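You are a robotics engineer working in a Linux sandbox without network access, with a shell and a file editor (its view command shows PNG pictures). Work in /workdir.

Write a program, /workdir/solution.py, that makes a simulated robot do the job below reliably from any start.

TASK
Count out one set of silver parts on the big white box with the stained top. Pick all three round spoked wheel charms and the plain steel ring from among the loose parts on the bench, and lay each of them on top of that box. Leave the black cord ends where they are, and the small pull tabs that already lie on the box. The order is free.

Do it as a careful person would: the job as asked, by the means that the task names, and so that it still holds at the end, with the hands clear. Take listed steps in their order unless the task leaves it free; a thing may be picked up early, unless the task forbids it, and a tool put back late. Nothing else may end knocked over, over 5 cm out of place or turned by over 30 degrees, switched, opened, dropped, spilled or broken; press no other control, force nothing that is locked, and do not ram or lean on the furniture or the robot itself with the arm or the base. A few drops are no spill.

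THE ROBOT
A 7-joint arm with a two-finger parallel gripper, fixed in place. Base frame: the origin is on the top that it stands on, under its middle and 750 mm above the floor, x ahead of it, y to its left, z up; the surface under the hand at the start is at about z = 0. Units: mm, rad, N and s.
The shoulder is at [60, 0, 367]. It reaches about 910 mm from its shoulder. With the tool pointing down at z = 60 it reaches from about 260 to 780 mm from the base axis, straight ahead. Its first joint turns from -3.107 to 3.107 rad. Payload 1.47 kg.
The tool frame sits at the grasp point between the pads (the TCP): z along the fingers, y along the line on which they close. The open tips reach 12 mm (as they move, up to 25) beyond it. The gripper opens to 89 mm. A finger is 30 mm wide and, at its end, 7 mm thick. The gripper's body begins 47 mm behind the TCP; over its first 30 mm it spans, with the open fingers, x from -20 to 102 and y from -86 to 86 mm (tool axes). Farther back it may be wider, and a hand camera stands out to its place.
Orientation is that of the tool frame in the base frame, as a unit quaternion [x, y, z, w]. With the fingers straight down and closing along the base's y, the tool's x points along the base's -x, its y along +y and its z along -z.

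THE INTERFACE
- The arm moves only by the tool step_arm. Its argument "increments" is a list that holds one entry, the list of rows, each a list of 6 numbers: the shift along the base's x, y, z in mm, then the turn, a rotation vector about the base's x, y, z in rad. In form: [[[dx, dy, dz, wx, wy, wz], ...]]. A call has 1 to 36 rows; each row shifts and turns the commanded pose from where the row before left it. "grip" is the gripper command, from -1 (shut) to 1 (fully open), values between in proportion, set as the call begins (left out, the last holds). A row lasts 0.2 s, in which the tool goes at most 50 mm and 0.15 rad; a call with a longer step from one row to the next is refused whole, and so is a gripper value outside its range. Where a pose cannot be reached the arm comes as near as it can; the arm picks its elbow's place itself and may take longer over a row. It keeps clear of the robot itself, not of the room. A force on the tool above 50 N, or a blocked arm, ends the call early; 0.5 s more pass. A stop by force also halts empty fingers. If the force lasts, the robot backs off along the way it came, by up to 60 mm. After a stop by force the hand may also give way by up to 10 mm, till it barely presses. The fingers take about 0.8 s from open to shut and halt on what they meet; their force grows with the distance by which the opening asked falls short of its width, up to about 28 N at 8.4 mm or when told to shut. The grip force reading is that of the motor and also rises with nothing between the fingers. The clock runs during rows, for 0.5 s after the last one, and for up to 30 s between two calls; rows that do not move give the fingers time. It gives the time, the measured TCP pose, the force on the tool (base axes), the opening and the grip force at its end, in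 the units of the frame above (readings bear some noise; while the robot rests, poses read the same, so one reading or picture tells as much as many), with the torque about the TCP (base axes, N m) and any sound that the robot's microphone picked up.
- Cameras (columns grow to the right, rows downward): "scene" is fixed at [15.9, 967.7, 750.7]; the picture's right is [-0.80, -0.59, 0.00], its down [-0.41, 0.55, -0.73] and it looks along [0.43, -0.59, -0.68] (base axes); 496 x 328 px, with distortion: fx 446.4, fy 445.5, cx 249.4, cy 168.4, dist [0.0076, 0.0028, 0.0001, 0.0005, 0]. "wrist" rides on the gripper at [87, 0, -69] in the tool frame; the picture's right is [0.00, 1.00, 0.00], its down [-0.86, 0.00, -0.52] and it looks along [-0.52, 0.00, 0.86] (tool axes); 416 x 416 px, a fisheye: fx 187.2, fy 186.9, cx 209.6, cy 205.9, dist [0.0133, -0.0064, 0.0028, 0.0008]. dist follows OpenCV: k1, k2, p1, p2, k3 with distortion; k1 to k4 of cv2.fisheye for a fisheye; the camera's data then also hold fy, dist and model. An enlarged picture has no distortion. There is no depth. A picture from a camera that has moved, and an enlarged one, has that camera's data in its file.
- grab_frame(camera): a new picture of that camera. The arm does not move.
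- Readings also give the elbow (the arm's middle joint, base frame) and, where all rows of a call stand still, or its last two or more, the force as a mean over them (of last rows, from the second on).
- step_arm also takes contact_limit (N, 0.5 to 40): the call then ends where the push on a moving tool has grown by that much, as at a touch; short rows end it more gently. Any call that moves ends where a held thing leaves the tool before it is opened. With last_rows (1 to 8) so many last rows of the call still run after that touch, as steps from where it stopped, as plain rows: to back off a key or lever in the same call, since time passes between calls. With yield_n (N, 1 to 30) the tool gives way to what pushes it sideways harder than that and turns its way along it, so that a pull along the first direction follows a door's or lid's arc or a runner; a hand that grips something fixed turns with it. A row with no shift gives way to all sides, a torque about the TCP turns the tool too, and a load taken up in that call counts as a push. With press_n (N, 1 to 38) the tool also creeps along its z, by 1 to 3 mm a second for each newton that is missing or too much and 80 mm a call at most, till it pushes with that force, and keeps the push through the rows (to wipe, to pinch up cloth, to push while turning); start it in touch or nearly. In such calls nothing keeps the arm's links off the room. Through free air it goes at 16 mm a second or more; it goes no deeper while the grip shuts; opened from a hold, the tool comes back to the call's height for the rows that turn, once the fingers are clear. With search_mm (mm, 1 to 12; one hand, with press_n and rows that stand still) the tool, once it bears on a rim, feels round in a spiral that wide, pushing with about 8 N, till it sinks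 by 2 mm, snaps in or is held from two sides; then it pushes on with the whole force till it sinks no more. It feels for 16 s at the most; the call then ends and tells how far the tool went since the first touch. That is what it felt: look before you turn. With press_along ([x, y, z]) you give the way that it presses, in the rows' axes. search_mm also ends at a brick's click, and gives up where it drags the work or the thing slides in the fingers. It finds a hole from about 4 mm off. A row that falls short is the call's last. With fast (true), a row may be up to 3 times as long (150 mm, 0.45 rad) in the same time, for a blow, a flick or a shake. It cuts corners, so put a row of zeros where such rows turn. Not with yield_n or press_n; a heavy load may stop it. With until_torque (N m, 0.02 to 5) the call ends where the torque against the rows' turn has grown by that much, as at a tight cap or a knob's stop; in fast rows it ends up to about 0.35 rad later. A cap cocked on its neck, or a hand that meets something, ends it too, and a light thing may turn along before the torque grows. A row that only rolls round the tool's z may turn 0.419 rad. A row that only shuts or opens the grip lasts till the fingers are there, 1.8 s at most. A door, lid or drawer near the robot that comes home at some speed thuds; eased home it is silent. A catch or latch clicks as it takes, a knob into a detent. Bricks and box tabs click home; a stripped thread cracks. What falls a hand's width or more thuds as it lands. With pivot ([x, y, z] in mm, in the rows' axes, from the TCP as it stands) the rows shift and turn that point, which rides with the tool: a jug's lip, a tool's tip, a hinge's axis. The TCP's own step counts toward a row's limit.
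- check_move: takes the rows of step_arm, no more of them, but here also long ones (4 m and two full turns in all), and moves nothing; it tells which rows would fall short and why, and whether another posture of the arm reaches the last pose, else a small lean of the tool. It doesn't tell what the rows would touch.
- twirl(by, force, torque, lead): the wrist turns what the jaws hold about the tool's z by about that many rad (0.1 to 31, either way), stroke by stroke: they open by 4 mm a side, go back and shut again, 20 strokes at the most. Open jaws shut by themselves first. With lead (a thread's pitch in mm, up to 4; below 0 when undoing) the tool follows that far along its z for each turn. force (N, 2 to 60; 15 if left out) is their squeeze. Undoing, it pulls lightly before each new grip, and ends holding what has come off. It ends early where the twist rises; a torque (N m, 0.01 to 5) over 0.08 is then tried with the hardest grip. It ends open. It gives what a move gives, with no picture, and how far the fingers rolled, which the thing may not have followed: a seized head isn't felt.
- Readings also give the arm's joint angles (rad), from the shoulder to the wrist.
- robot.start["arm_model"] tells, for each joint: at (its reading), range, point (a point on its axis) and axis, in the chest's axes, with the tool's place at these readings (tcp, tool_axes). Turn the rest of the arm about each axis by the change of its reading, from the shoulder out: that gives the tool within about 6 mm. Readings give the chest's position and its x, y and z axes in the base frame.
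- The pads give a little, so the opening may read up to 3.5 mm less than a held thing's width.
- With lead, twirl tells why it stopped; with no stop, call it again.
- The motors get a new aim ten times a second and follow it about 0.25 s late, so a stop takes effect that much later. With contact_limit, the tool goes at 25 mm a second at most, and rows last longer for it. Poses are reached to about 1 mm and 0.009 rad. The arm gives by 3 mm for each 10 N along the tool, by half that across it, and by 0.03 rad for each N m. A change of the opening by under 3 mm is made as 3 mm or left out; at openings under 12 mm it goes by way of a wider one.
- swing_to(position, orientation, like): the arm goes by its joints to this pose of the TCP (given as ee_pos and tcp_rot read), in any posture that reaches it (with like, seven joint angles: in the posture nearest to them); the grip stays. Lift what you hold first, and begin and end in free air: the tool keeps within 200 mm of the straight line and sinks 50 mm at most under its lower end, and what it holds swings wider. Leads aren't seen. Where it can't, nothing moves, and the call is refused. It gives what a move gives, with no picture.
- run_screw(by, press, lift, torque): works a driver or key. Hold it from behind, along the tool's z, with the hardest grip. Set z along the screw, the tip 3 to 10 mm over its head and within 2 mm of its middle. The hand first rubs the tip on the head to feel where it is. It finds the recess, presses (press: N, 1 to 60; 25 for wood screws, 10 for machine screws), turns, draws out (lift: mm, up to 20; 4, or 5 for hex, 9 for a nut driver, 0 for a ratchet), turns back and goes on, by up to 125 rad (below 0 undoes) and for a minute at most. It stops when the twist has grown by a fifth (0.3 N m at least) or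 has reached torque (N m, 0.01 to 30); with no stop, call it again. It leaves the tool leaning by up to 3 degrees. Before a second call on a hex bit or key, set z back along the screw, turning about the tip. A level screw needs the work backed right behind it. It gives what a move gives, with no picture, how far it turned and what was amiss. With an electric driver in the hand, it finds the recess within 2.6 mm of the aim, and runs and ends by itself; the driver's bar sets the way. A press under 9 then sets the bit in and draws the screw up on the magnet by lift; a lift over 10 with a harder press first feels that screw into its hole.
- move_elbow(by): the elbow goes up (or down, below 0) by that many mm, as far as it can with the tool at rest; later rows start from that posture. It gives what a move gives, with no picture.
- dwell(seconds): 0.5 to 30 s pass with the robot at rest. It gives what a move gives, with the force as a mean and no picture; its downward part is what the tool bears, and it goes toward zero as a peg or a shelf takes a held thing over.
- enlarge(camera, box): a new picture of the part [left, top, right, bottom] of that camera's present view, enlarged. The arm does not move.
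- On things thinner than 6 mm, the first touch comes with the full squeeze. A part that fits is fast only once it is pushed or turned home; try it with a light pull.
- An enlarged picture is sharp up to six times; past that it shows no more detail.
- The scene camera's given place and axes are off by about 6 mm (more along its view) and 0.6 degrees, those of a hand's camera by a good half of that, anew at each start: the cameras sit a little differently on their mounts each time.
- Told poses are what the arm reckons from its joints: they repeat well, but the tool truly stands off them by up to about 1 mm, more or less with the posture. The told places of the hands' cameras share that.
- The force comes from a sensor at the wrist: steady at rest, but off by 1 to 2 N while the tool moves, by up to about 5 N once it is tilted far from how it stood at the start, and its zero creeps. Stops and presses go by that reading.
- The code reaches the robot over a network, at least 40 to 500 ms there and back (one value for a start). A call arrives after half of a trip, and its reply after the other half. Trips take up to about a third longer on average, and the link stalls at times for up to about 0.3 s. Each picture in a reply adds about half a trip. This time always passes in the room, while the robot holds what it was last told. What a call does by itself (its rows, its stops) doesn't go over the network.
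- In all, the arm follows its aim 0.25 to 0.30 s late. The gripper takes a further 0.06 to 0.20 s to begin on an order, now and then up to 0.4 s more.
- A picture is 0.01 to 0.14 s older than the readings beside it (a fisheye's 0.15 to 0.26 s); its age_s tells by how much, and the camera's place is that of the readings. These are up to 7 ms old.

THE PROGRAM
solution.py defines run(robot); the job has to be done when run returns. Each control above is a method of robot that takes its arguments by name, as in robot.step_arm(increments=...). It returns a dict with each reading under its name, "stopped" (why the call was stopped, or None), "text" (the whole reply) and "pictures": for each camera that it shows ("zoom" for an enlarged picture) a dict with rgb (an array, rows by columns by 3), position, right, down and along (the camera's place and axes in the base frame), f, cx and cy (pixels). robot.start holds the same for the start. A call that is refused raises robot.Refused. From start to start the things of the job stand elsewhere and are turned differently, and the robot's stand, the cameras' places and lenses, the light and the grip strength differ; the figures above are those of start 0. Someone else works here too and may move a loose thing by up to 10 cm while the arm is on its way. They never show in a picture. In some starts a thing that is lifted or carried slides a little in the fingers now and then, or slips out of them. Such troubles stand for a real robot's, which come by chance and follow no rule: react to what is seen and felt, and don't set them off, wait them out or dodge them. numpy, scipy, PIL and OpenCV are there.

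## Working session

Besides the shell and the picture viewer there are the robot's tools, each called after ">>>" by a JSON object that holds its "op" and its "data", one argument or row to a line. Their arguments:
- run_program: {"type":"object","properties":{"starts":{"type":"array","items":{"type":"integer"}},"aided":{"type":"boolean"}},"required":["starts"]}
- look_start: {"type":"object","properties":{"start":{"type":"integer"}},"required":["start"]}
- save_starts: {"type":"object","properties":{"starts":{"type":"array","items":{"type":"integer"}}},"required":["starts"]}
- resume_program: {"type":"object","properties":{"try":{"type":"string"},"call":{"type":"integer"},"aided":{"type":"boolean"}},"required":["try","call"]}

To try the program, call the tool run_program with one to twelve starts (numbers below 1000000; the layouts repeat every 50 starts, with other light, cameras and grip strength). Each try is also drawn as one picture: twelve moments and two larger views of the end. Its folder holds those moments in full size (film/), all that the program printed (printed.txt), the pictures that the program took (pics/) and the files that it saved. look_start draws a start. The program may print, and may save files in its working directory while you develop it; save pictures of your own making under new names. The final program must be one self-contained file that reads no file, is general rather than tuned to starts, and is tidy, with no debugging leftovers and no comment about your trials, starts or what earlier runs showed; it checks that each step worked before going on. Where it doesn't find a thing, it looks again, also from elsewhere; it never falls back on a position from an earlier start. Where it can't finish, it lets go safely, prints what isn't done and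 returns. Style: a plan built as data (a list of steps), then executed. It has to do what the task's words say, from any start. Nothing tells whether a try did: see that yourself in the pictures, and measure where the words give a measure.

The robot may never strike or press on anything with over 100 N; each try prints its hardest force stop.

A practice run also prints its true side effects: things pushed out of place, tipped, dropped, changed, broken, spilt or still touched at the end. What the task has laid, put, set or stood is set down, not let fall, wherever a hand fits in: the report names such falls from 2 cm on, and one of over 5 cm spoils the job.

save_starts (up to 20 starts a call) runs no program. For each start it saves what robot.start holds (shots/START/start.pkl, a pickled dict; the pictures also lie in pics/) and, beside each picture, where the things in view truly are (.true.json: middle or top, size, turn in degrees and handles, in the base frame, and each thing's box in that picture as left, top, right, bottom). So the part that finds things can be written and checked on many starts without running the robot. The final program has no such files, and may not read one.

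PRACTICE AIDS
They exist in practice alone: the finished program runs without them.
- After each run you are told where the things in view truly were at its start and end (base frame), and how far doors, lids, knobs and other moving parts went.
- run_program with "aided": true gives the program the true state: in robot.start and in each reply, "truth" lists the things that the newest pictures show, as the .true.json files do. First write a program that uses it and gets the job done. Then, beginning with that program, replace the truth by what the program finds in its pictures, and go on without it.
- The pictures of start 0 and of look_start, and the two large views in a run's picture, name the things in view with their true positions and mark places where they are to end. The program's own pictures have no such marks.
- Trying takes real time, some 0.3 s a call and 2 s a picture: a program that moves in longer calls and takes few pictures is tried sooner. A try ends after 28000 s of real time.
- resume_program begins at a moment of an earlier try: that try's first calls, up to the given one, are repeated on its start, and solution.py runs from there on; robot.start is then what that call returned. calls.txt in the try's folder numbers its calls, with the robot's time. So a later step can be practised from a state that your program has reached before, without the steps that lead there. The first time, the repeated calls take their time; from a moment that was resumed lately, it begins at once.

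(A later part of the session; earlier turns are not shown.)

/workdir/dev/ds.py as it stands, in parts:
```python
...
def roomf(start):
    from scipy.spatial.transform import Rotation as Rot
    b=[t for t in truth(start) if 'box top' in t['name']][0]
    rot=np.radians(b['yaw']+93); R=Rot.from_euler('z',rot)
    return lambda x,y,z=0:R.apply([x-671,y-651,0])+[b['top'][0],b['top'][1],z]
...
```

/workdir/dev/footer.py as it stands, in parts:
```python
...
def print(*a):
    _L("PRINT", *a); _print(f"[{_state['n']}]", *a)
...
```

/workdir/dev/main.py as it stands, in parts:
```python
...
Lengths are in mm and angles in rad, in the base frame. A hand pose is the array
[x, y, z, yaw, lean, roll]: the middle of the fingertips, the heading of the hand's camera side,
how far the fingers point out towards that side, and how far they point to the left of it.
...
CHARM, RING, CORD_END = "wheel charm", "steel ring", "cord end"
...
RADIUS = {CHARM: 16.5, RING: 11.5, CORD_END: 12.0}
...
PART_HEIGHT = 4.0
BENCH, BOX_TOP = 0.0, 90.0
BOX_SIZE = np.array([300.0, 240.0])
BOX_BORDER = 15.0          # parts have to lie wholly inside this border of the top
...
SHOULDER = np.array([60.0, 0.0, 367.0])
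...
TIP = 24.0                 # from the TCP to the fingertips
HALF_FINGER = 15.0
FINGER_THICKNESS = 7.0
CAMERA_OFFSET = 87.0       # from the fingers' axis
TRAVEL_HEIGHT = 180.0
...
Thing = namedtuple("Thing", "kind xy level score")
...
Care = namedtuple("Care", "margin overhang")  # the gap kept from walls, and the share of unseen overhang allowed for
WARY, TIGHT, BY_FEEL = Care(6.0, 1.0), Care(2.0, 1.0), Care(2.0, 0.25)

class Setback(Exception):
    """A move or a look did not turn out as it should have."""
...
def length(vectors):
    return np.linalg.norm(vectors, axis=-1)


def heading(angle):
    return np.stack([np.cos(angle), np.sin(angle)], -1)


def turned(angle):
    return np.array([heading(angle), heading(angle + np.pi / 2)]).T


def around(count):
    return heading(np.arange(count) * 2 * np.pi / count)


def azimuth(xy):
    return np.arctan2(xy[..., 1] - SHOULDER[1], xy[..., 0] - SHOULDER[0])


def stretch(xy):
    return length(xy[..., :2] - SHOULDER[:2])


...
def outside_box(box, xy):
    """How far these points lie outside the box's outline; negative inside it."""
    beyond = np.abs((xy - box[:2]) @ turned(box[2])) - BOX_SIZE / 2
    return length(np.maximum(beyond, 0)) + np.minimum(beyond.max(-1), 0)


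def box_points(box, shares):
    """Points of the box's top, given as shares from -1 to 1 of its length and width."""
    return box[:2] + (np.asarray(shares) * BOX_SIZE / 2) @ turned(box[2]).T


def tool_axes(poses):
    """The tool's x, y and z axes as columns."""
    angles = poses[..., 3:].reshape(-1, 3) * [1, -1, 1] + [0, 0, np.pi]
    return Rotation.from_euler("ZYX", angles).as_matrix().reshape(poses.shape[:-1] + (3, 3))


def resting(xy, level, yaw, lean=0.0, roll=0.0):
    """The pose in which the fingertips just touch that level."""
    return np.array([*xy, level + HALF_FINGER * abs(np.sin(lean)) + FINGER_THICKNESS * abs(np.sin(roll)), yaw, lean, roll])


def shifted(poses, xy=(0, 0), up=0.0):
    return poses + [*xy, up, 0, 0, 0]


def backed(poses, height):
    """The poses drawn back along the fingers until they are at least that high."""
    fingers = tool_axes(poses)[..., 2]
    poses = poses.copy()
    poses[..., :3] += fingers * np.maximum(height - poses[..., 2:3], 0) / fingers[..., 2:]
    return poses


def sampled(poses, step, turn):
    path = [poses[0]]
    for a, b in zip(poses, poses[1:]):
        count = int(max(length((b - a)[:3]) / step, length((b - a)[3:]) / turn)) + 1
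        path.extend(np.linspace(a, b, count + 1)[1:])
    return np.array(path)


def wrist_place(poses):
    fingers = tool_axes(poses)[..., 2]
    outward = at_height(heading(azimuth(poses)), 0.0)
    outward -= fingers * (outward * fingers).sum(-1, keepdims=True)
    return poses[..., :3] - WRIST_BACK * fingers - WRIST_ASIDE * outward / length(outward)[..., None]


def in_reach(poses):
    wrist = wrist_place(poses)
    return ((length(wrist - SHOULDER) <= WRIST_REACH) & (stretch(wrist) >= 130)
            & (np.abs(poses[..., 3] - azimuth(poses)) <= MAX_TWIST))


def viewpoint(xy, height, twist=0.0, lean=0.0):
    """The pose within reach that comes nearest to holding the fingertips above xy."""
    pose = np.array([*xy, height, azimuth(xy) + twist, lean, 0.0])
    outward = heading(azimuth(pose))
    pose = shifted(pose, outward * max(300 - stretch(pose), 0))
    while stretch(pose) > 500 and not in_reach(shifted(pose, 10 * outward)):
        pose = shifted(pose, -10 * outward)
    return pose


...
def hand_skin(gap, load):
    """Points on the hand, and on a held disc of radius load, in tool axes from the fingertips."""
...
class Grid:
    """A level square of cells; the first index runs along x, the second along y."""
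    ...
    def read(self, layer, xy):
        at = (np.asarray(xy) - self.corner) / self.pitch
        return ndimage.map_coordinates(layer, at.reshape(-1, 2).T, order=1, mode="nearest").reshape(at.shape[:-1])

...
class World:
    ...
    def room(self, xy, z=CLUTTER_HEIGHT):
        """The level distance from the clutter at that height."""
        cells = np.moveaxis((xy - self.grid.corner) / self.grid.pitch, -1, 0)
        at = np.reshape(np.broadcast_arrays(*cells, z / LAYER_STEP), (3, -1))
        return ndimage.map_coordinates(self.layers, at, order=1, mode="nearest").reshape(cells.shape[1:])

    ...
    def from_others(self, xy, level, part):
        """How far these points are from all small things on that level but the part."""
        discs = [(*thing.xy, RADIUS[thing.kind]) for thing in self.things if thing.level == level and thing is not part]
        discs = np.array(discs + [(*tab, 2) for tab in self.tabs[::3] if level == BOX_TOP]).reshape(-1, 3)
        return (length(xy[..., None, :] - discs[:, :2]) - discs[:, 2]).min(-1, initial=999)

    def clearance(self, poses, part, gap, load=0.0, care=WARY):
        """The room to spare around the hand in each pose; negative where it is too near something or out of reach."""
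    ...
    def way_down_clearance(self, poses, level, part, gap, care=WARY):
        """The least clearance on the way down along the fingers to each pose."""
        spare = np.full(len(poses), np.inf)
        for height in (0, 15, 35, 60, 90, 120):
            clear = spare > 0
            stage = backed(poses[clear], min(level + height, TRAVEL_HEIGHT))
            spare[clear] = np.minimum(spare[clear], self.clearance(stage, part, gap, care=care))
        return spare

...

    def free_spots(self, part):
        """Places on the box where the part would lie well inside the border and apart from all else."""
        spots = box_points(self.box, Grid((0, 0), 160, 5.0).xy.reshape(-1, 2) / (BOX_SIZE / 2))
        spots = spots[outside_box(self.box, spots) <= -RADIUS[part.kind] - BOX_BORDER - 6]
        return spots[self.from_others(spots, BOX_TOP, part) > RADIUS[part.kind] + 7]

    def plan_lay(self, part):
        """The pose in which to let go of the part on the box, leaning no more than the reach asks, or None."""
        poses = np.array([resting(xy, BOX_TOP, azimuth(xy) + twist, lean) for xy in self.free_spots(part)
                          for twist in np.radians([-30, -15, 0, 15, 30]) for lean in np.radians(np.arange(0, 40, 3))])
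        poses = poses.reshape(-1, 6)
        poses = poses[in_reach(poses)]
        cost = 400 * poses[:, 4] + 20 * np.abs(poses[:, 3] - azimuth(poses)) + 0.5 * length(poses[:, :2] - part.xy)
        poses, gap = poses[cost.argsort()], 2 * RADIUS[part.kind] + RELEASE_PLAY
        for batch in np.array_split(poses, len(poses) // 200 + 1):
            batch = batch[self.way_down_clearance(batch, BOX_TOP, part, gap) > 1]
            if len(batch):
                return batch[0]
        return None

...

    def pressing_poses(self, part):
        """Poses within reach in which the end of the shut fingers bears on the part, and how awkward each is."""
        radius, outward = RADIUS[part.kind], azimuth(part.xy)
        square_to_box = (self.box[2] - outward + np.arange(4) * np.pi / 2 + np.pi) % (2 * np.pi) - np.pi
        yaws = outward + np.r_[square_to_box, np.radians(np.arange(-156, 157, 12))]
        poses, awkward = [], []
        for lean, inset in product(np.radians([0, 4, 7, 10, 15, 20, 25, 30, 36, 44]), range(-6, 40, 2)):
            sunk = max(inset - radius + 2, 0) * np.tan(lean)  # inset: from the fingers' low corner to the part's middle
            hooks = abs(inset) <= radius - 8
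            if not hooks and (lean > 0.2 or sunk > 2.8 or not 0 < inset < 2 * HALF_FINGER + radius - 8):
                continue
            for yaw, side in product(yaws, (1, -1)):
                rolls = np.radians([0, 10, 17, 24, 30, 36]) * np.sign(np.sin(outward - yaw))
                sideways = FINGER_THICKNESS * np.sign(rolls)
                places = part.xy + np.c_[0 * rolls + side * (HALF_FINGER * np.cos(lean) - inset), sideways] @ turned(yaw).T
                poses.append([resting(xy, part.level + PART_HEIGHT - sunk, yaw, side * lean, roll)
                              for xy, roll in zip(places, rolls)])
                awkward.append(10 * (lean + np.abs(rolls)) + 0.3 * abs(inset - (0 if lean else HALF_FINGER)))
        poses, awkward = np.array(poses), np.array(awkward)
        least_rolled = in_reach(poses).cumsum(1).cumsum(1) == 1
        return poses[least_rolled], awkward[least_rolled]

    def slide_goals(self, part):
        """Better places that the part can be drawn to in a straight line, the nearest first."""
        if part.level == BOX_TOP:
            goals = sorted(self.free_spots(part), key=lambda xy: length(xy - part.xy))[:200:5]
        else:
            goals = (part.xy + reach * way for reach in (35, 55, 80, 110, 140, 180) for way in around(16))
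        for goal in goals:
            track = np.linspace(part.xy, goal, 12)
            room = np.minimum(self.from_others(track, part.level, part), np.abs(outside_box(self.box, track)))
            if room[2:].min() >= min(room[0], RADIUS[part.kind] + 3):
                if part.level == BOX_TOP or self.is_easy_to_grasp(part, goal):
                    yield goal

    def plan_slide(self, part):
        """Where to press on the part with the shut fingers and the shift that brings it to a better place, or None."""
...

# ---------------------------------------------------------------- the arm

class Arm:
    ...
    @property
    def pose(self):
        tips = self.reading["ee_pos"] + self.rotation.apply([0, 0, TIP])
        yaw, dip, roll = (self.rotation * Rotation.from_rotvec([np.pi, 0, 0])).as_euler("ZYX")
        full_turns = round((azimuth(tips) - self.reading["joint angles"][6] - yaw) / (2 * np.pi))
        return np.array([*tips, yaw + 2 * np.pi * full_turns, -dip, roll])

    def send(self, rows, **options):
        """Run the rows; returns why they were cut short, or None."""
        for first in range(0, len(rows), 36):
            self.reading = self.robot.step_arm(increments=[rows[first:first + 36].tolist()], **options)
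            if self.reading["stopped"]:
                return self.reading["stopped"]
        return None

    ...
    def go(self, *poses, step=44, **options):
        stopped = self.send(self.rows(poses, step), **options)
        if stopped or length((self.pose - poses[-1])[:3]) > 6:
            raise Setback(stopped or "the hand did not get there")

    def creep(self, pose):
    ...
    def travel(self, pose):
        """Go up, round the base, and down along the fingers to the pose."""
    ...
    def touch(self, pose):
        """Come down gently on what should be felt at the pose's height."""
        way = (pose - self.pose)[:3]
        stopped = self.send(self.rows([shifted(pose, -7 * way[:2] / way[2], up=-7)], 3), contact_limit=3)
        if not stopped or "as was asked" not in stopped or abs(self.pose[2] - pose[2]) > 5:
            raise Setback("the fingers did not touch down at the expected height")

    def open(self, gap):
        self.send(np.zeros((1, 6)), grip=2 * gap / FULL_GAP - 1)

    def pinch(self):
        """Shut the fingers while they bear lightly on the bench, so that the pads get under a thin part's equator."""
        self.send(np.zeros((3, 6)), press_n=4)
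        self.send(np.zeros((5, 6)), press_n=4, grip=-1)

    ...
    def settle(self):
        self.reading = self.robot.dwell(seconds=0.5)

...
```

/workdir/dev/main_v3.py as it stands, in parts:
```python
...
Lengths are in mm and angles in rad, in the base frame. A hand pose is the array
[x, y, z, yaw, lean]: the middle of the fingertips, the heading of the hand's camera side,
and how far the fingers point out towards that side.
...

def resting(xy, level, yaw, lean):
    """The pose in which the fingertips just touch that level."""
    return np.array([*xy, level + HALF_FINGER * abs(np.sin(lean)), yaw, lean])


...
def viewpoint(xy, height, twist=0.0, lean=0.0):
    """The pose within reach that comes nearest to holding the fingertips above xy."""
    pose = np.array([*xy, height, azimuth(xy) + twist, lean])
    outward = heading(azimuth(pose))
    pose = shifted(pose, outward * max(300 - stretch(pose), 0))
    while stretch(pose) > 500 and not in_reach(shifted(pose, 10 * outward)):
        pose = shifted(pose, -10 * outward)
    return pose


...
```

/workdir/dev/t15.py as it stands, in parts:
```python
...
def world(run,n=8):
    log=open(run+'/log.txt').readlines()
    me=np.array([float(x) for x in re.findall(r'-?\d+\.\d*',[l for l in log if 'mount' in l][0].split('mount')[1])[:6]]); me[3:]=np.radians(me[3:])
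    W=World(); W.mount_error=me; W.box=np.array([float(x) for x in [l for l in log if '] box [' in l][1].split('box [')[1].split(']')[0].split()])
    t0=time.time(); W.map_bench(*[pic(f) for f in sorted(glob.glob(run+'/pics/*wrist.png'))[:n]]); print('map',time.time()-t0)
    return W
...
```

View /workdir/runs/016_start11/film.png

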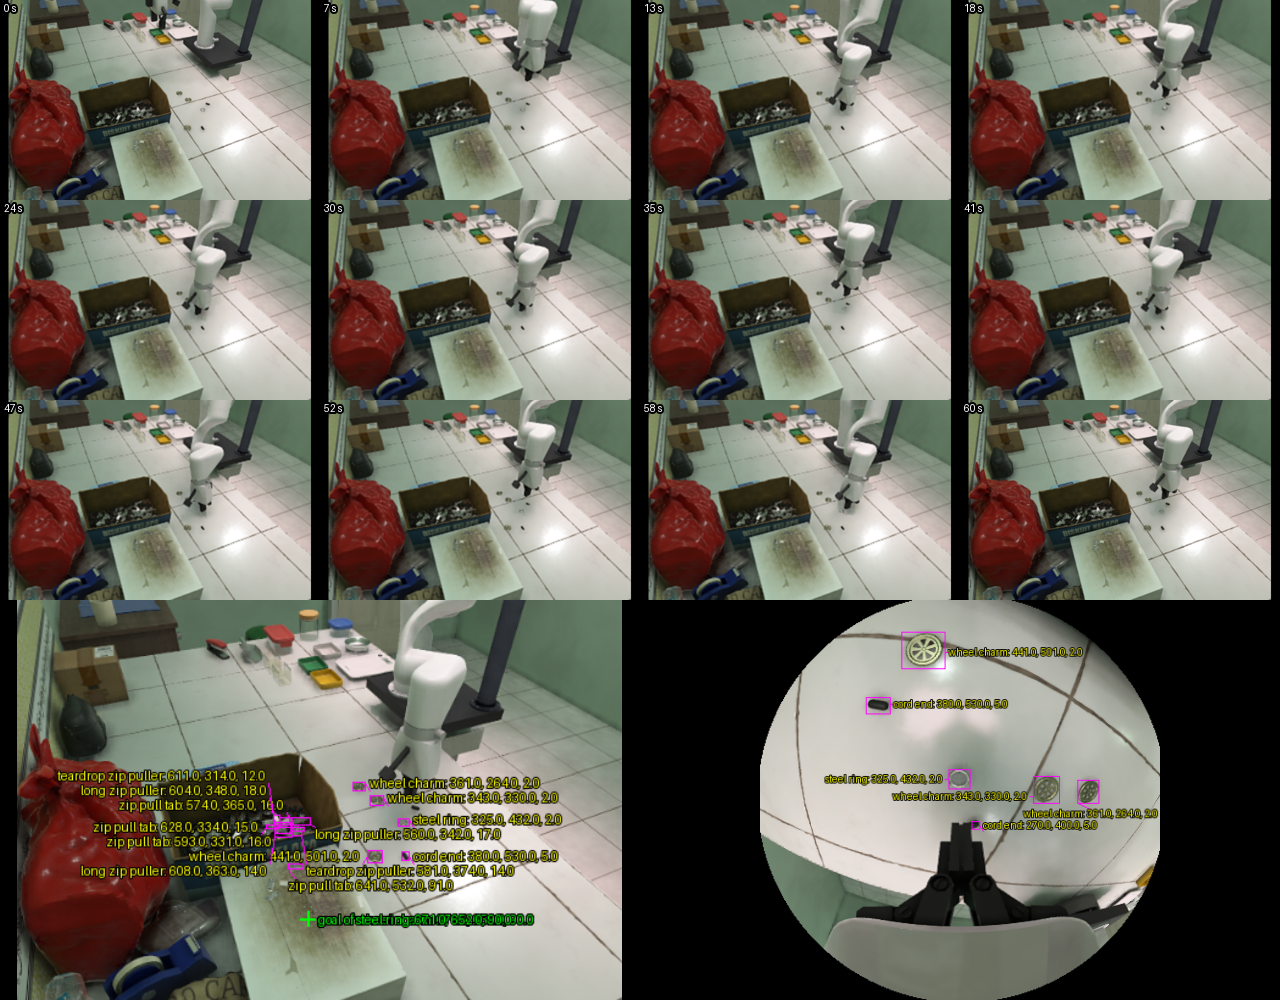

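```bash
cd /workdir/dev; cat > exp.py <<'E'

def run(robot):
    arm = Arm(robot)
    def where(kind, near):
        arm.settle()
        t = robot.grab_frame(camera="wrist")["truth"]
        return min((np.array(x["centre"][:2]) for x in t if x["name"] == kind), key=lambda p: length(p - near))
    def go(*p, **k):
        try: arm.go(*p, **k)
        except Setback as e: print(" off", (arm.pose - p[-1]).round(1), e); arm.go(p[-1])
    for kind, xy, cfgs in ((RING, np.array([314., 424.]), [(7,10,28,3),(7,10,24,3),(7,10,32,3),(4,10,30,3),(0,10,34,3),(7,20,28,3),(10,10,24,3),(7,10,28,8),(20,0,0,3),(4,0,16,'p'),(4,0,19,'p'),(7,0,13,'p'),(7,0,16,'p'),(2,0,20,'p')]),
                           (CHARM, np.array([441., 501.]), [(0,0,15,3),(0,0,36,3),(7,0,30,3),(7,10,30,3),(20,0,0,3),(36,0,8,3),(4,0,16,'p'),(7,0,13,'p'),(10,0,9,'p')])):
        side = 1
        yaw = 0.3 if kind == RING else 1.6
        arm.travel(np.array([*xy, 180, yaw, 0, 0])); xy = where(kind, xy)
        for lean, roll, inset, force in cfgs:
            r = RADIUS[kind]; l, ro = np.radians([lean, roll])
            shift = -side * 40 * heading(yaw)
            if force == 'p':
                arm.open(2 * r + 14)
                p = xy - side * inset * heading(yaw); press = resting(p, 0, yaw, side * l)
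            else:
                arm.open(0.0)
                sunk = max(inset - r + 2, 0) * np.tan(l)
                p = xy + turned(yaw) @ [side * (15 * np.cos(l) - inset), 7 * np.sign(ro)]
                press = resting(p, 4 - sunk, yaw, side * l, ro)
            go(backed(press, 60), backed(press, press[2] + 11), step=20)
            try: arm.touch(press)
            except Setback as e: print(e)
            z = arm.pose[2] - resting(p, 0, yaw, l, ro)[2]
            if force == 'p':
                arm.pinch(); g = arm.reading["finger_gap"]
                go(shifted(arm.pose, shift, up=2), step=5); g = (g, arm.reading["finger_gap"]); arm.open(2 * r + 14)
            else:
                g = ""
                rows = np.vstack([np.zeros((2, 6)), np.tile([*shift / 9, 0, 0, 0, 0], (9, 1))])
                arm.send(rows, press_n=force, press_along=[0, 0, -1])
            go(shifted(arm.pose, up=12), np.array([*xy, 90, yaw, 0, 0]))
            new = where(kind, xy)
            print(kind[:2], lean, roll, inset, force, "z %.1f" % z, "moved", ((new - xy) @ turned(yaw) * [-side, 1]).round(), g)
            if length(new - xy) > 10: side = -side
            xy = new
E
cat main.py exp.py > ../solution.py
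```

```text
(no output)
```

>>> {"op": "run_program", "data": {
  "starts": [11],
  "aided": true
}}

```text
start 11: the program crashed; ended at 233 s after 161 calls; force stops 0; side effects: cord end on pouch was pushed out of place; picture: runs/017_start11/film.png
truly, at the start (base frame, mm): wheel charm middle [361.0, 264.0, 2.0], turned 151.0 degrees; white counting box top top [671.0, 652.0, 90.0], turned -93.0 degrees; wheel charm middle [343.0, 330.0, 2.0], turned 127.0 degrees; wheel charm middle [441.0, 501.0, 2.0], turned -30.0 degrees; steel ring middle [314.0, 424.0, 2.0], turned 158.0 degrees; small glue bottle middle [590.0, 113.0, 9.0], turned -109.0 degrees; zip pull tab middle [609.0, 276.0, 16.0], turned -115.0 degrees; long zip puller middle [560.0, 342.0, 17.0], turned 2.0 degrees; blue tissue pack middle [714.0, 120.0, 23.0]; zip pull tab middle [593.0, 331.0, 16.0], turned 10.0 degrees; zip pull tab middle [643.0, 283.0, 15.0], turned 39.0 degrees; teardrop zip puller middle [611.0, 314.0, 12.0], turned 80.0 degrees; zip pull tab middle [630.0, 312.0, 10.0], turned -1.0 degrees; zip pull tab middle [574.0, 365.0, 16.0], turned -25.0 degrees; long zip puller middle [604.0, 348.0, 18.0], turned 25.0 degrees
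truly, at the end (base frame, mm): wheel charm middle [361.0, 264.0, 2.0], turned 151.0 degrees; white counting box top top [671.0, 652.0, 90.0], turned -93.0 degrees; wheel charm middle [343.0, 330.0, 2.0], turned 127.0 degrees; wheel charm middle [447.0, 469.0, 2.0], turned -33.0 degrees; steel ring middle [274.0, 408.0, 2.0], turned 129.0 degrees; cord end middle [380.0, 530.0, 5.0], turned -90.0 degrees; zip pull tab middle [641.0, 532.0, 91.0], turned -20.0 degrees; teardrop zip puller middle [583.0, 370.0, 14.0], turned -148.0 degrees; zip pull tab middle [576.0, 361.0, 16.0], turned -24.0 degrees; long zip puller middle [563.0, 337.0, 17.0], turned 3.0 degrees; cord end middle [262.0, 394.0, 5.0], turned -49.0 degrees; long zip puller middle [607.0, 345.0, 18.0], turned 26.0 degrees; zip pull tab middle [596.0, 327.0, 16.0], turned 11.0 degrees; zip pull tab middle [700.0, 557.0, 91.0], turned 61.0 degrees; zip pull tab middle [644.0, 347.0, 16.0], turned 33.0 degrees; zip pull tab middle [631.0, 331.0, 15.0], turned -33.0 degrees
st 7 10 28 3 z 1.4 moved [23. -0.] 
st 7 10 24 3 z 2.0 moved [ 2. -8.] 
st 7 10 32 3 z 1.1 moved [ 0. -2.] 
st 4 10 30 3 z 2.3 moved [3. 0.] 
st 0 10 34 3 z 3.8 moved [ 1. -1.] 
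st 7 20 28 3 z 0.8 moved [2. 0.] 
st 10 10 24 3 z 1.0 moved [0. 0.] 
st 7 10 28 8 z 1.6 moved [21.  7.] 
st 20 0 0 3 z 1.8 moved [37. -0.] 
 off [-16.6  -6.5  -2.6  -0.   -0.   -0. ] stopped in row 6: the held thing left the tool; the commanded pose is now the measured one
st 4 0 16 p z 0.6 moved [-1.  0.] (0.0, 0.0)
st 4 0 19 p z 0.5 moved [-7.  0.] (0.0, 0.0)
 off [-16.1  -5.6  -3.1  -0.   -0.   -0. ] stopped in row 6: the held thing left the tool; the commanded pose is now the measured one
st 7 0 13 p z 0.7 moved [2. 0.] (0.0, 0.0)
 off [-25.4  -8.2  -2.9  -0.   -0.   -0. ] stopped in row 5: the held thing left the tool; the commanded pose is now the measured one
st 7 0 16 p z 0.8 moved [ 1. -0.] (0.0, 0.0)
st 2 0 20 p z 0.6 moved [-7.  0.] (0.0, 0.0)
wh 0 0 15 3 z 4.1 moved [33. -1.] 
wh 0 0 36 3 z 3.7 moved [33. -1.] 
wh 7 0 30 3 z 2.2 moved [ 0. -1.] 
wh 7 10 30 3 z 1.8 moved [ 1. -1.] 
wh 20 0 0 3 z 4.1 moved [31. -1.] 
 off [-1.4 25.9 45.8 -0.   0.2 -0. ] the hand did not get there
Traceback (most recent call last):
  File "solution.py", line 986, in go
    try: arm.go(*p, **k)
         ~~~~~~^^^^^^^^^
  File "solution.py", line 666, in go
    raise Setback(stopped or "the hand did not get there")
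<run_path>.Setback: the hand did not get there

During handling of the above exception, another exception occurred:

Traceback (most recent call last):
  File "solution.py", line 1004, in run
    go(backed(press, 60), backed(press, press[2] + 11), step=20)
    ~~^^^^^^^^^^^^^^^^^^^^^^^^^^^^^^^^^^^^^^^^^^^^^^^^^^^^^^^^^^
  File "solution.py", line 987, in go
    except Setback as e: print(" off", (arm.pose - p[-1]).round(1), e); arm.go(p[-1])
                                                                        ~~~~~~^^^^^^^
  File "solution.py", line 666, in go
    raise Setback(stopped or "the hand did not get there")
<run_path>.Setback: the hand did not get there
```

```bash
cd /workdir/dev; cp main.py main_v4.py; python3 - <<'E'
s=open('main.py').read()
def rep(a,b,n=1):
    global s
    assert s.count(a)>=1,a
    if n==1: assert s.count(a)==1,(a,s.count(a))
    s=s.replace(a,b)
a=s.index('    def pressing_poses'); b=s.index('    def slide_goals')
s=s[:a]+'''    def pressing_poses(self, part):
        """Poses within reach in which the low corner of the shut, leaning fingers bears inside the part's rim."""
        outward = azimuth(part.xy)
        square_to_box = (self.box[2] - outward + np.arange(4) * np.pi / 2 + np.pi) % (2 * np.pi) - np.pi
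        yaws = outward + np.r_[square_to_box, np.radians(np.arange(-156, 157, 12))]
        leans = np.radians([15, 20, 25, 30, 36, 44, 52, 60])
        poses, awkward = [], []
        for yaw, lean, side, inset in product(yaws, leans, (1, -1), np.arange(0, RADIUS[part.kind] - 5, 1.5)):
            rolls = np.radians(ROLLS) * np.sign(np.sin(outward - yaw))
            offsets = np.c_[0 * rolls + side * (HALF_FINGER * np.cos(lean) - inset), FINGER_THICKNESS * np.sign(rolls)]
            poses.append([resting(part.xy + turned(yaw) @ offset, part.level + PART_HEIGHT, yaw, side * lean, roll)
                          for offset, roll in zip(offsets, rolls)])
            awkward.append(10 * (lean + np.abs(rolls)) + 0.5 * inset)
        poses, awkward = np.array(poses), np.array(awkward)
        least_rolled = in_reach(poses).cumsum(1).cumsum(1) == 1
        return poses[least_rolled], awkward[least_rolled]

'''+s[b:]
rep("for height in (0, 15, 35, 60, 90, 120):","for height in (0, 15, 35, 60, 90, 120, TRAVEL_HEIGHT):")
rep("HALF_FINGER = 15.0\n","HALF_FINGER = 15.0\nROLLS = [0, 10, 20]\n")
open('main.py','w').write(s)
E
cat > t20.py <<'E'
from t15 import *
import main
for run,s in (('../runs/012_start4',4),('../runs/012_start8',8)):
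    W=world(run,10); room=roomf(s); box0=W.box.copy()
    base=[Thing(CORD_END,room(*p)[:2],BENCH,1) for p in ((270,400),(380,530))]
    for kind,p,lv in ((RING,(535,568),0),(RING,(537,610),0),(RING,(540,660),0),(RING,(530,660),0),(RING,(542,710),0),(RING,(533,535),0),(CHARM,(530,570),0),(CHARM,(532,620),0),(CHARM,(535,680),0),(CHARM,(527,525),0),(CHARM,(495,390),0),(RING,(510,390),0),(RING,(505,480),0),(CHARM,(480,740),0),(CHARM,(300,750),0),(CHARM,(560,570),90),(RING,(558,660),90),(CHARM,(600,520),90)):
        part=Thing(kind,room(*p)[:2],float(lv),1); W.things=base+[part]
        W.box=box0.copy(); ov=RADIUS[kind]-outside_box(W.box,part.xy)
        if ov>0 and not lv: W.box[:2]+=min(ov,5)*around(72)[outside_box(W.box,part.xy+around(72)).argmin()]
        out=[]
        for rolls in ([0],[0,10,20]):
            main.ROLLS=rolls; t0=time.time(); r=W.plan_slide(part)
            out.append('None' if r is None else f"{np.degrees(r[0][3:]).round()} inset {15*np.cos(r[0][4])-np.sign(r[0][4])*(r[0][:2]-part.xy)@heading(r[0][3]):.1f} cl {W.clearance(r[0][None],part,0.0,care=TIGHT)[0]:.1f} {r[1].round()}")
        print(kind[:2],p,lv,' | '.join(out),round(time.time()-t0,1))
E
time python3 t20.py
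```

```text
map 2.376574754714966
st (535, 568) 0 [-3. 60.  0.] inset 6.0 cl 0.5 [-80.   0.] | [-3. 60.  0.] inset 6.0 cl 0.5 [-80.   0.] 0.5
st (537, 610) 0 None | None 0.8
st (540, 660) 0 None | None 0.5
st (530, 660) 0 None | None 0.5
st (542, 710) 0 None | None 0.4
st (533, 535) 0 [-3. 60.  0.] inset 6.0 cl 0.5 [-166.   69.] | [-3. 60.  0.] inset 6.0 cl 0.5 [-166.   69.] 0.7
wh (530, 570) 0 [-3. 60.  0.] inset 10.5 cl 10.0 [-80.   0.] | [-3. 60.  0.] inset 10.5 cl 10.0 [-80.   0.] 0.7
wh (532, 620) 0 [ 5. 60.  0.] inset 9.0 cl 7.6 [-129.  -54.] | [ 5. 60.  0.] inset 9.0 cl 7.6 [-129.  -54.] 0.7
wh (535, 680) 0 None | None 0.5
wh (527, 525) 0 [-12.  52.   0.] inset 10.5 cl 2.4 [-102.   42.] | [-12.  52.   0.] inset 10.5 cl 2.4 [-102.   42.] 0.6
wh (495, 390) 0 [174. -36.  -0.] inset 10.5 cl 10.8 [-99.  99.] | [174. -36.  -0.] inset 10.5 cl 10.8 [-99.  99.] 0.9
st (510, 390) 0 [-19.  60.   0.] inset 6.0 cl -7.8 [-129.   54.] | [-19.  60.   0.] inset 6.0 cl -7.8 [-129.   54.] 1.2
st (505, 480) 0 [23. 60.  0.] inset -0.0 cl 7.2 [-78.  78.] | [11. 60.  0.] inset 0.0 cl 7.2 [-78.  78.] 0.7
wh (480, 740) 0 None | None 0.5
wh (300, 750) 0 [87. 25. -0.] inset -0.0 cl 43.0 [ -54. -129.] | [228. -25.  -0.] inset -0.0 cl 93.7 [ -54. -129.] 1.3
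wh (560, 570) 90 [61. 15. -0.] inset 1.5 cl 20.7 [22. -3.] | [61. 15. -0.] inset 1.5 cl 20.7 [22. -3.] 0.9
st (558, 660) 90 [65. 36. -0.] inset -0.0 cl 34.5 [24. -3.] | [41. 36.  0.] inset 0.0 cl 38.6 [24. -3.] 0.6
wh (600, 520) 90 None | None 1.0
map 2.1749167442321777
st (535, 568) 0 None | None 0.6
st (537, 610) 0 None | None 0.6
st (540, 660) 0 None | None 0.6
st (530, 660) 0 [-22.  60.   0.] inset 6.0 cl 7.9 [-51.  21.] | [-22.  60.   0.] inset 6.0 cl 7.9 [-51.  21.] 0.5
st (542, 710) 0 None | [-22.  60.  10.] inset 6.0 cl 0.9 [-140.    0.] 0.4
st (533, 535) 0 None | None 0.8
wh (530, 570) 0 [-23.  60.   0.] inset 10.5 cl 7.4 [ 0. 80.] | [-23.  60.   0.] inset 10.5 cl 7.4 [ 0. 80.] 0.8
wh (532, 620) 0 [-23.  60.   0.] inset 10.5 cl 7.8 [-21.  51.] | [-23.  60.   0.] inset 10.5 cl 7.8 [-21.  51.] 0.8
wh (535, 680) 0 [-22.  60.   0.] inset 10.5 cl 8.1 [-80.   0.] | [-34.  60.  10.] inset 10.5 cl 9.8 [-80.   0.] 0.8
wh (527, 525) 0 [-23.  52.   0.] inset 10.5 cl -12.9 [  0. 140.] | [-23.  52.   0.] inset 10.5 cl -12.9 [  0. 140.] 1.1
wh (495, 390) 0 [146. -36.  -0.] inset 10.5 cl 8.1 [-78.  78.] | [146. -36.  -0.] inset 10.5 cl 8.1 [-78.  78.] 0.9
st (510, 390) 0 [-36.  52.   0.] inset 4.5 cl -12.8 [-54. 129.] | [-36.  52.   0.] inset 4.5 cl -12.8 [-54. 129.] 0.9
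st (505, 480) 0 [132. -36.  -0.] inset 6.0 cl 2.5 [-99.  99.] | [132. -36.  -0.] inset 6.0 cl 2.5 [-99.  99.] 0.7
wh (480, 740) 0 [18. 30.  0.] inset -0.0 cl 14.4 [-166.  -69.] | [198. -30.  -0.] inset -0.0 cl 14.4 [-166.  -69.] 0.9
wh (300, 750) 0 None | None 1.0
wh (560, 570) 90 [34. 15.  0.] inset -0.0 cl 23.6 [ 19. -18.] | [46. 15. -0.] inset -0.0 cl 20.0 [ 19. -18.] 1.3
st (558, 660) 90 [-108.  -15.    0.] inset -0.0 cl 46.2 [ 20. -20.] | [192. -15.  -0.] inset -0.0 cl 39.8 [ 20. -20.] 1.0
wh (600, 520) 90 [42. 15. -0.] inset 0.0 cl 2.8 [17. 18.] | [42. 15. -0.] inset 0.0 cl 2.8 [17. 18.] 0.6
real	0m52.662s
user	0m49.573s
sys	0m1.003s
```

```bash
cd /workdir/dev; python3 - <<'E'
s=open('main.py').read()
def rep(a,b,n=1):
    global s
    assert s.count(a)>=1,a
    if n==1: assert s.count(a)==1,(a,s.count(a))
    s=s.replace(a,b)
a=s.index('def backed'); b=s.index('def sampled')
s=s[:a]+'''def backed(poses, height):
    """The poses drawn back along the fingers, though never on a shallow slope, until they are at least that high."""
    fingers = tool_axes(poses)[..., 2]
    run = -fingers[..., :2] / np.maximum(-fingers[..., 2:], length(fingers[..., :2])[..., None] / 0.6)
    rise = np.maximum(height - poses[..., 2:3], 0)
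    return np.concatenate([poses[..., :2] + run * rise, poses[..., 2:3] + rise, poses[..., 3:]], -1)


'''+s[b:]
rep("Care(2.0, 0.25)","Care(-2.0, 0.25)")
rep("np.arange(0, RADIUS[part.kind] - 5, 1.5)","np.linspace(0, RADIUS[part.kind] - 7, 4)")
open('main.py','w').write(s)
E
time python3 t20.py
```

```text
map 2.212204933166504
st (535, 568) 0 [-3. 60.  0.] inset 4.5 cl -1.0 [-80.   0.] | [-3. 60.  0.] inset 4.5 cl -1.0 [-80.   0.] 0.6
st (537, 610) 0 None | [-8. 60. 10.] inset 4.5 cl -2.0 [-127. -127.] 0.5
st (540, 660) 0 None | None 0.4
st (530, 660) 0 None | None 0.5
st (542, 710) 0 None | None 0.4
st (533, 535) 0 [-11.  60.   0.] inset 4.5 cl -1.9 [-102.   42.] | [-11.  60.   0.] inset 4.5 cl -1.9 [-102.   42.] 0.6
wh (530, 570) 0 [-3. 60.  0.] inset 9.5 cl 9.0 [-80.   0.] | [-3. 60.  0.] inset 9.5 cl 9.0 [-80.   0.] 0.5
wh (532, 620) 0 [ 5. 60.  0.] inset 9.5 cl 8.1 [-129.  -54.] | [ 5. 60.  0.] inset 9.5 cl 8.1 [-129.  -54.] 0.5
wh (535, 680) 0 None | None 0.5
wh (527, 525) 0 [-24.  52.   0.] inset 9.5 cl 3.7 [-102.   42.] | [-24.  52.   0.] inset 9.5 cl 3.7 [-102.   42.] 0.5
wh (495, 390) 0 [174. -36.  -0.] inset 9.5 cl 9.9 [-99.  99.] | [174. -36.  -0.] inset 9.5 cl 9.9 [-99.  99.] 0.6
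st (510, 390) 0 [-19.  60.   0.] inset 4.5 cl -8.0 [-129.   54.] | [-19.  60.   0.] inset 4.5 cl -8.0 [-129.   54.] 0.7
st (505, 480) 0 [11. 60.  0.] inset 0.0 cl 7.2 [-78.  78.] | [11. 60.  0.] inset 0.0 cl 7.2 [-78.  78.] 0.6
wh (480, 740) 0 None | None 0.4
wh (300, 750) 0 [87. 25. -0.] inset -0.0 cl 43.0 [ -54. -129.] | [87. 25. -0.] inset -0.0 cl 43.0 [ -54. -129.] 0.9
wh (560, 570) 90 [61. 20. -0.] inset -0.0 cl 18.3 [22. -3.] | [73. 20. -0.] inset -0.0 cl 18.5 [22. -3.] 0.5
st (558, 660) 90 [41. 36.  0.] inset 0.0 cl 38.6 [24. -3.] | [65. 36. -0.] inset -0.0 cl 34.5 [24. -3.] 0.4
wh (600, 520) 90 [87. 20. -0.] inset 0.0 cl -6.0 [ 1. 25.] | [87. 20. -0.] inset 0.0 cl -6.0 [ 1. 25.] 0.4
map 2.0574190616607666
st (535, 568) 0 [-35.  60.   0.] inset 4.5 cl -2.3 [ 0. 80.] | [-35.  60.   0.] inset 4.5 cl -2.3 [ 0. 80.] 0.7
st (537, 610) 0 [-35.  60.   0.] inset 4.5 cl -2.3 [-21.  51.] | [-35.  60.   0.] inset 4.5 cl -2.3 [-21.  51.] 0.6
st (540, 660) 0 [-23.  60.   0.] inset 4.5 cl -3.0 [-74.  31.] | [-23.  60.   0.] inset 4.5 cl -3.0 [-74.  31.] 0.5
st (530, 660) 0 [-22.  60.   0.] inset 4.5 cl 6.6 [-51.  21.] | [-22.  60.   0.] inset 4.5 cl 6.6 [-51.  21.] 0.4
st (542, 710) 0 None | [-22.  60.  10.] inset 4.5 cl -0.5 [-140.    0.] 0.4
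st (533, 535) 0 [-36.  60.   0.] inset 4.5 cl -2.3 [-166.   69.] | [-36.  60.   0.] inset 4.5 cl -2.3 [-166.   69.] 0.5
wh (530, 570) 0 [-35.  60.   0.] inset 9.5 cl 7.5 [ 0. 80.] | [-35.  60.   0.] inset 9.5 cl 7.5 [ 0. 80.] 0.4
wh (532, 620) 0 [-23.  60.   0.] inset 9.5 cl 6.9 [-21.  51.] | [-23.  60.   0.] inset 9.5 cl 6.9 [-21.  51.] 0.4
wh (535, 680) 0 [-22.  60.   0.] inset 9.5 cl 7.2 [-80.   0.] | [-22.  60.   0.] inset 9.5 cl 7.2 [-80.   0.] 0.4
wh (527, 525) 0 [-48.  60.   0.] inset 6.3 cl 3.7 [-166.   69.] | [-48.  60.   0.] inset 6.3 cl 3.7 [-166.   69.] 0.4
wh (495, 390) 0 [146. -36.  -0.] inset 9.5 cl 7.3 [-78.  78.] | [146. -36.  -0.] inset 9.5 cl 7.3 [-78.  78.] 0.6
st (510, 390) 0 [-48.  60.   0.] inset 4.5 cl -1.4 [-54. 129.] | [-48.  60.   0.] inset 4.5 cl -1.4 [-54. 129.] 0.8
st (505, 480) 0 [-48.  60.   0.] inset 3.0 cl 7.0 [-99.  99.] | [-48.  60.   0.] inset 3.0 cl 7.0 [-99.  99.] 0.6
wh (480, 740) 0 [198. -30.  -0.] inset -0.0 cl 14.4 [-166.  -69.] | [198. -30.  -0.] inset -0.0 cl 14.4 [-166.  -69.] 0.7
wh (300, 750) 0 None | None 0.7
wh (560, 570) 90 [42. 15. -0.] inset -0.0 cl 21.2 [ 19. -18.] | [46. 15. -0.] inset -0.0 cl 20.0 [ 19. -18.] 0.7
st (558, 660) 90 [-120.  -15.    0.] inset 0.0 cl 39.5 [ 20. -20.] | [42. 15. -0.] inset -0.0 cl 55.2 [ 20. -20.] 0.9
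wh (600, 520) 90 [42. 15. -0.] inset 0.0 cl 2.8 [17. 18.] | [42. 15. -0.] inset 0.0 cl 2.8 [17. 18.] 0.3
real	0m39.350s
user	0m38.486s
sys	0m0.510s
```

```bash
cd /workdir/dev; cat > t16.py <<'E'
from t15 import *
import main; main.ROLLS=[0]
for run,s in (('../runs/012_start4',4),):
    W=world(run,10); room=roomf(s); box0=W.box.copy()
    base=[Thing(CORD_END,room(*p)[:2],BENCH,1) for p in ((270,400),(380,530))]
    for kind,p in ((RING,(537,610)),(RING,(540,660)),(CHARM,(535,680))):
        part=Thing(kind,room(*p)[:2],BENCH,1); W.things=base+[part]
        W.box=box0.copy(); ov=RADIUS[kind]-outside_box(W.box,part.xy)
        if ov>0: W.box[:2]+=min(ov,5)*around(72)[outside_box(W.box,part.xy+around(72)).argmin()]
        poses,awk=W.pressing_poses(part)
        print(p,'from box',outside_box(W.box,part.xy),len(poses),'goals',len(list(W.slide_goals(part))))
        c=W.clearance(poses,part,0.0,care=BY_FEEL); w=W.way_down_clearance(poses,BENCH,part,0.0,BY_FEEL)
        for i in np.argsort(-c)[:4]: print(poses[i,:3]-[*part.xy,0],np.degrees(poses[i,3:]),c[i].round(1),w[i].round(1),length(wrist_place(poses[i])-SHOULDER).round())
        for yaw in (0,10,20,30,40):
            q=resting(part.xy+3*heading(np.radians(yaw)),4,np.radians(yaw),np.radians(60)); wp=wrist_place(q)
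            skin=hand_skin(0.0,0.0); P=q[:3]+skin@tool_axes(q).T; ob=np.where(P[:,2]<95,outside_box(W.box,P[:,:2]),99)
            print('  yaw',yaw,wp.round(),length(wp-SHOULDER).round(),'room',W.room(wp[:2]).round(),'box',ob.min().round(1),skin[ob.argmin()],W.clearance(q[None],part,0.0,care=BY_FEEL))
E
python3 t16.py
```

```text
map 2.1433441638946533
(537, 610) from box 11.498588656950318 414 goals 2
[ 2.99  0.21 16.99] [ 3.98 60.    0.  ] 2.2 2.2 623.0
[ 2.88  0.83 16.99] [15.98 60.    0.  ] 1.3 1.3 598.0
[ 2.65  1.41 16.99] [27.98 60.    0.  ] 0.9 0.9 583.0
[ 4.49  0.31 16.99] [ 3.98 60.    0.  ] 0.7 0.7 624.0
  yaw 0 [292. 539. 128.] 634.0 room 236.0 box 0.6 [15.  7.  0.] [2.59]
  yaw 10 [302. 501. 120.] 609.0 room 215.0 box -0.3 [15.  7.  0.] [1.66]
  yaw 20 [317. 467. 111.] 592.0 room 191.0 box -0.9 [15.  7.  0.] [1.08]
  yaw 30 [335. 438. 101.] 582.0 room 167.0 box -1.1 [15.  7.  0.] [0.88]
  yaw 40 [352. 416.  92.] 578.0 room 146.0 box -9.2 [ 20.  62. -50.] [-7.18]
(540, 660) from box 11.498603890912506 160 goals 1
[ 2.85  0.93 16.99] [17.97 60.    0.  ] 1.2 1.2 635.0
[ 2.6   1.5  16.99] [29.97 60.    0.  ] 0.9 0.9 620.0
[ 4.28  1.39 16.99] [17.97 60.    0.  ] -0.2 -0.2 636.0
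[ 3.9   2.25 16.99] [29.97 60.    0.  ] -0.4 -0.4 621.0
  yaw 0 [296. 589. 130.] 677.0 room 241.0 box 0.6 [15.  7.  0.] [-99.]
  yaw 10 [306. 550. 122.] 651.0 room 223.0 box -0.3 [15.  7.  0.] [-99.]
  yaw 20 [322. 516. 113.] 632.0 room 200.0 box -0.9 [15.  7.  0.] [1.08]
  yaw 30 [340. 486. 103.] 620.0 room 175.0 box -1.1 [15.  7.  0.] [0.88]
  yaw 40 [358. 463.  93.] 615.0 room 151.0 box -9.2 [ 20.  62. -50.] [-7.18]
(535, 680) from box 16.499026348078132 94 goals 0
[-1.71 -1.03 16.99] [31.06 60.    0.  ] 10.0 10.0 628.0
[ 1.    0.6  16.99] [31.06 60.    0.  ] 7.4 7.4 631.0
[-0.23 -0.14 15.82] [31.06 52.    0.  ] 5.9 5.9 630.0
[ 3.71  2.24 16.99] [31.06 60.    0.  ] 4.8 4.8 633.0
  yaw 0 [291. 608. 131.] 692.0 room 252.0 box 5.6 [15.  7.  0.] [-99.]
  yaw 10 [302. 570. 123.] 666.0 room 231.0 box 4.7 [15.  7.  0.] [-99.]
  yaw 20 [318. 535. 114.] 646.0 room 210.0 box 4.1 [15.  7.  0.] [-99.]
  yaw 30 [336. 506. 104.] 633.0 room 184.0 box 3.9 [15.  7.  0.] [5.88]
  yaw 40 [355. 482.  94.] 628.0 room 160.0 box -4.2 [ 20.  62. -50.] [-2.18]
```

```bash
cd /workdir/dev; python3 - <<'E'
s=open('main.py').read(); old=open('main_v3.py').read()
def rep(a,b,n=1):
    global s
    assert s.count(a)>=1,a
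    if n==1: assert s.count(a)==1,(a,s.count(a))
    s=s.replace(a,b)
def between(t,a,b): i=t.index(a); return t[i:t.index(b,i)]
rep(between(s,'[x, y, z, yaw, lean, roll]','"""'),between(old,'[x, y, z, yaw, lean]','"""'))
rep("ROLLS = [0, 10, 20]\nFINGER_THICKNESS = 7.0\n","")
rep(between(s,'def tool_axes','def backed'),between(old,'def tool_axes','def backed').replace("yaw, lean):","yaw, lean=0.0):"))
rep("twist, lean, 0.0])","twist, lean])")
rep(between(s,'    def pose(self):','    def send'),between(old,'    def pose(self):','    def send'))
rep("poses = poses.reshape(-1, 6)\n","poses = poses.reshape(-1, 5)\n")
rep(between(s,'    def free_spots','    def plan_lay'),'''    def is_free_spot(self, xy, part):
        """Whether the part would lie on the box at these points well inside the border and apart from all else."""
        radius = RADIUS[part.kind]
        return (outside_box(self.box, xy) <= -radius - BOX_BORDER - 6) & (self.from_others(xy, BOX_TOP, part) > radius + 7)

''')
rep(between(s,'        poses = np.array([resting(xy, BOX_TOP, azimuth(xy) + twist','        poses = poses[in_reach(poses)]'),
'''        spots = box_points(self.box, Grid((0, 0), 160, 5.0).xy / (BOX_SIZE / 2))
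        stances = list(product(np.radians([-30, -15, 0, 15, 30]), np.radians(np.arange(0, 40, 3))))
        poses = np.reshape([resting(xy, BOX_TOP, azimuth(xy) + twist, lean)
                            for xy in spots[self.is_free_spot(spots, part)] for twist, lean in stances], (-1, 5))
''')
rep(between(s,'    def pressing_poses','# ---------------------------------------------------------------- the arm'),'''    def pressing_poses(self, part):
        """Poses in which the low corner of the shut, leaning fingers bears inside the part's rim, and how awkward each is."""
        outward = azimuth(part.xy)
        square_to_box = (self.box[2] - outward + np.arange(4) * np.pi / 2 + np.pi) % (2 * np.pi) - np.pi
        yaws = outward + np.r_[square_to_box, np.radians(np.arange(-156, 157, 12))]
        leans = np.radians([15, 20, 25, 30, 36, 44, 52, 60])
        poses, awkward = [], []
        for yaw, lean, side, off_middle in product(yaws, leans, (1, -1), np.linspace(0, RADIUS[part.kind] - 7, 4)):
            xy = part.xy + side * (HALF_FINGER * np.cos(lean) - off_middle) * heading(yaw)
            pose = resting(xy, part.level + PART_HEIGHT, yaw, side * lean)
            failed = sum(length((pose - press) * [1, 1, 0, 30, 60]) < 6 for press in self.presses)
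            poses.append(pose)
            awkward.append(12 * lean + 0.5 * off_middle + 4 * failed)
        return np.array(poses), np.array(awkward)

    def slide_shifts(self, part):
        """Straight shifts that take the part past all else to a better place, the best first."""
        shifts = (np.arange(20, 161, 20)[:, None, None] * around(24)).reshape(-1, 2)
        goals = part.xy + shifts
        tracks = np.linspace(part.xy, goals, 12)
        room = np.minimum(self.from_others(tracks, part.level, part), np.abs(outside_box(self.box, tracks)))
        fits = room[2:].min(0) >= np.minimum(room[0], RADIUS[part.kind] + 3)
        cost = 0.2 * length(shifts)
        if part.level == BOX_TOP:
            fits &= self.is_free_spot(goals, part)
        else:
            cost += np.maximum([stretch(goals) - 670, 320 - stretch(goals), 70 - self.room(goals),
                                85 - outside_box(self.box, goals), 45 - self.from_others(goals, BENCH, part)], 0).sum(0)
        return shifts[fits][cost[fits].argsort()][:40]

    def plan_slide(self, part):
        """Where to press on the part with the shut fingers and the shift that brings it to a better place, or None."""
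        poses, awkward = self.pressing_poses(part)
        for care in (TIGHT, BY_FEEL):
            spare = self.way_down_clearance(poses, part.level, part, 0.0, care)
            merit = np.minimum(spare, 12) - awkward
            best = poses[spare > 0][merit[spare > 0].argsort()[::-1][:150]]
            for shift in self.slide_shifts(part):
                clear = self.way_down_clearance(shifted(best, shift), part.level, part, 0.0, care) > 0
                for share in (0.1, 0.3, 0.5, 0.75):
                    clear &= self.clearance(shifted(best, share * shift), part, 0.0, care=care) > 0
                if clear.any():
                    return best[clear][0], shift
        return None


''')
rep('''        stopped = self.send(self.rows(poses, step), **options)
        if stopped or length((self.pose - poses[-1])[:3]) > 6:
            raise Setback(stopped or "the hand did not get there")
''','''        for waypoints in (poses, poses[-1:]):
            stopped = self.send(self.rows(waypoints, step), **options)
            off = length((self.pose - poses[-1])[:3])
            if stopped or off > 15:
                break
            if off < 5:
                return
        raise Setback(stopped or "the hand did not get there")
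''')
open('main.py','w').write(s)
t=open('t20.py').read()
t=t.replace("for rolls in ([0],[0,10,20]):","for rolls in ([0],):")
open('t20.py','w').write(t)
E
time python3 t20.py
```

```text
map 2.1930694580078125
st (535, 568) 0 [-10.  60.] inset 4.5 cl -1.7 [-97. -26.] 0.5
st (537, 610) 0 [ 4. 60.] inset 4.5 cl -1.8 [-104.  -60.] 0.4
st (540, 660) 0 [30. 60.] inset 4.5 cl -3.1 [ -80. -139.] 0.5
st (530, 660) 0 [19. 60.] inset 4.5 cl 3.1 [-99. -99.] 0.2
st (542, 710) 0 None 0.6
st (533, 535) 0 [25. 60.] inset 4.5 cl -11.9 [-77. -21.] 0.5
wh (530, 570) 0 [-10.  60.] inset 9.5 cl 8.3 [-87. -50.] 0.2
wh (532, 620) 0 [ 5. 60.] inset 9.5 cl 8.1 [-85. -85.] 0.2
wh (535, 680) 0 [31. 52.] inset 9.5 cl 1.9 [ -80. -139.] 0.2
wh (527, 525) 0 [-24.  52.] inset 9.5 cl 3.7 [-77. -21.] 0.2
wh (495, 390) 0 [174. -36.] inset 9.5 cl 9.9 [-77.  21.] 0.3
st (510, 390) 0 [-19.  60.] inset 4.5 cl -8.0 [-77.  21.] 0.5
st (505, 480) 0 [-1. 60.] inset 4.5 cl 12.0 [-60.   0.] 0.3
wh (480, 740) 0 [72. 52.] inset 9.5 cl 16.8 [ -80. -139.] 0.2
wh (300, 750) 0 [228. -25.] inset -0.0 cl 93.7 [ -31. -116.] 0.4
wh (560, 570) 90 [73. 20.] inset -0.0 cl 18.5 [20.  0.] 0.4
st (558, 660) 90 [65. 44.] inset -0.0 cl 27.1 [40.  0.] 0.3
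wh (600, 520) 90 [87. 25.] inset -0.0 cl -8.2 [10. 39.] 0.5
map 2.3189146518707275
st (535, 568) 0 [-11.  60.] inset 4.5 cl -11.5 [-69.  40.] 0.5
st (537, 610) 0 [-35.  60.] inset 4.5 cl -2.3 [-69.  40.] 0.5
st (540, 660) 0 [-23.  60.] inset 4.5 cl -3.0 [-97.  26.] 0.5
st (530, 660) 0 [-22.  52.] inset 4.5 cl 3.4 [-100.    0.] 0.2
st (542, 710) 0 None 0.6
st (533, 535) 0 [-24.  60.] inset 4.5 cl -14.2 [-116.   31.] 0.6
wh (530, 570) 0 [-35.  60.] inset 9.5 cl 7.5 [-21.  77.] 0.2
wh (532, 620) 0 [-35.  60.] inset 9.5 cl 7.9 [-69.  40.] 0.2
wh (535, 680) 0 [-22.  60.] inset 9.5 cl 7.2 [-100.    0.] 0.2
wh (527, 525) 0 [-35.  60.] inset 9.5 cl 0.2 [-116.   31.] 0.2
wh (495, 390) 0 [134. -36.] inset 9.5 cl 12.2 [-77.  21.] 0.2
st (510, 390) 0 [-36.  60.] inset 3.0 cl -7.6 [-57.  57.] 0.5
st (505, 480) 0 [-34.  60.] inset 4.5 cl 7.1 [-57.  57.] 0.2
wh (480, 740) 0 [198. -30.] inset -0.0 cl 14.4 [-121.  -70.] 0.2
wh (300, 750) 0 [67. 36.] inset 0.0 cl 42.0 [ -80. -139.] 0.3
wh (560, 570) 90 [42. 15.] inset -0.0 cl 21.2 [40.  0.] 0.4
st (558, 660) 90 [42. 15.] inset -0.0 cl 55.2 [40.  0.] 0.4
wh (600, 520) 90 [42. 15.] inset 0.0 cl 2.8 [40.  0.] 0.1
real	0m17.603s
user	0m16.827s
sys	0m0.605s
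```

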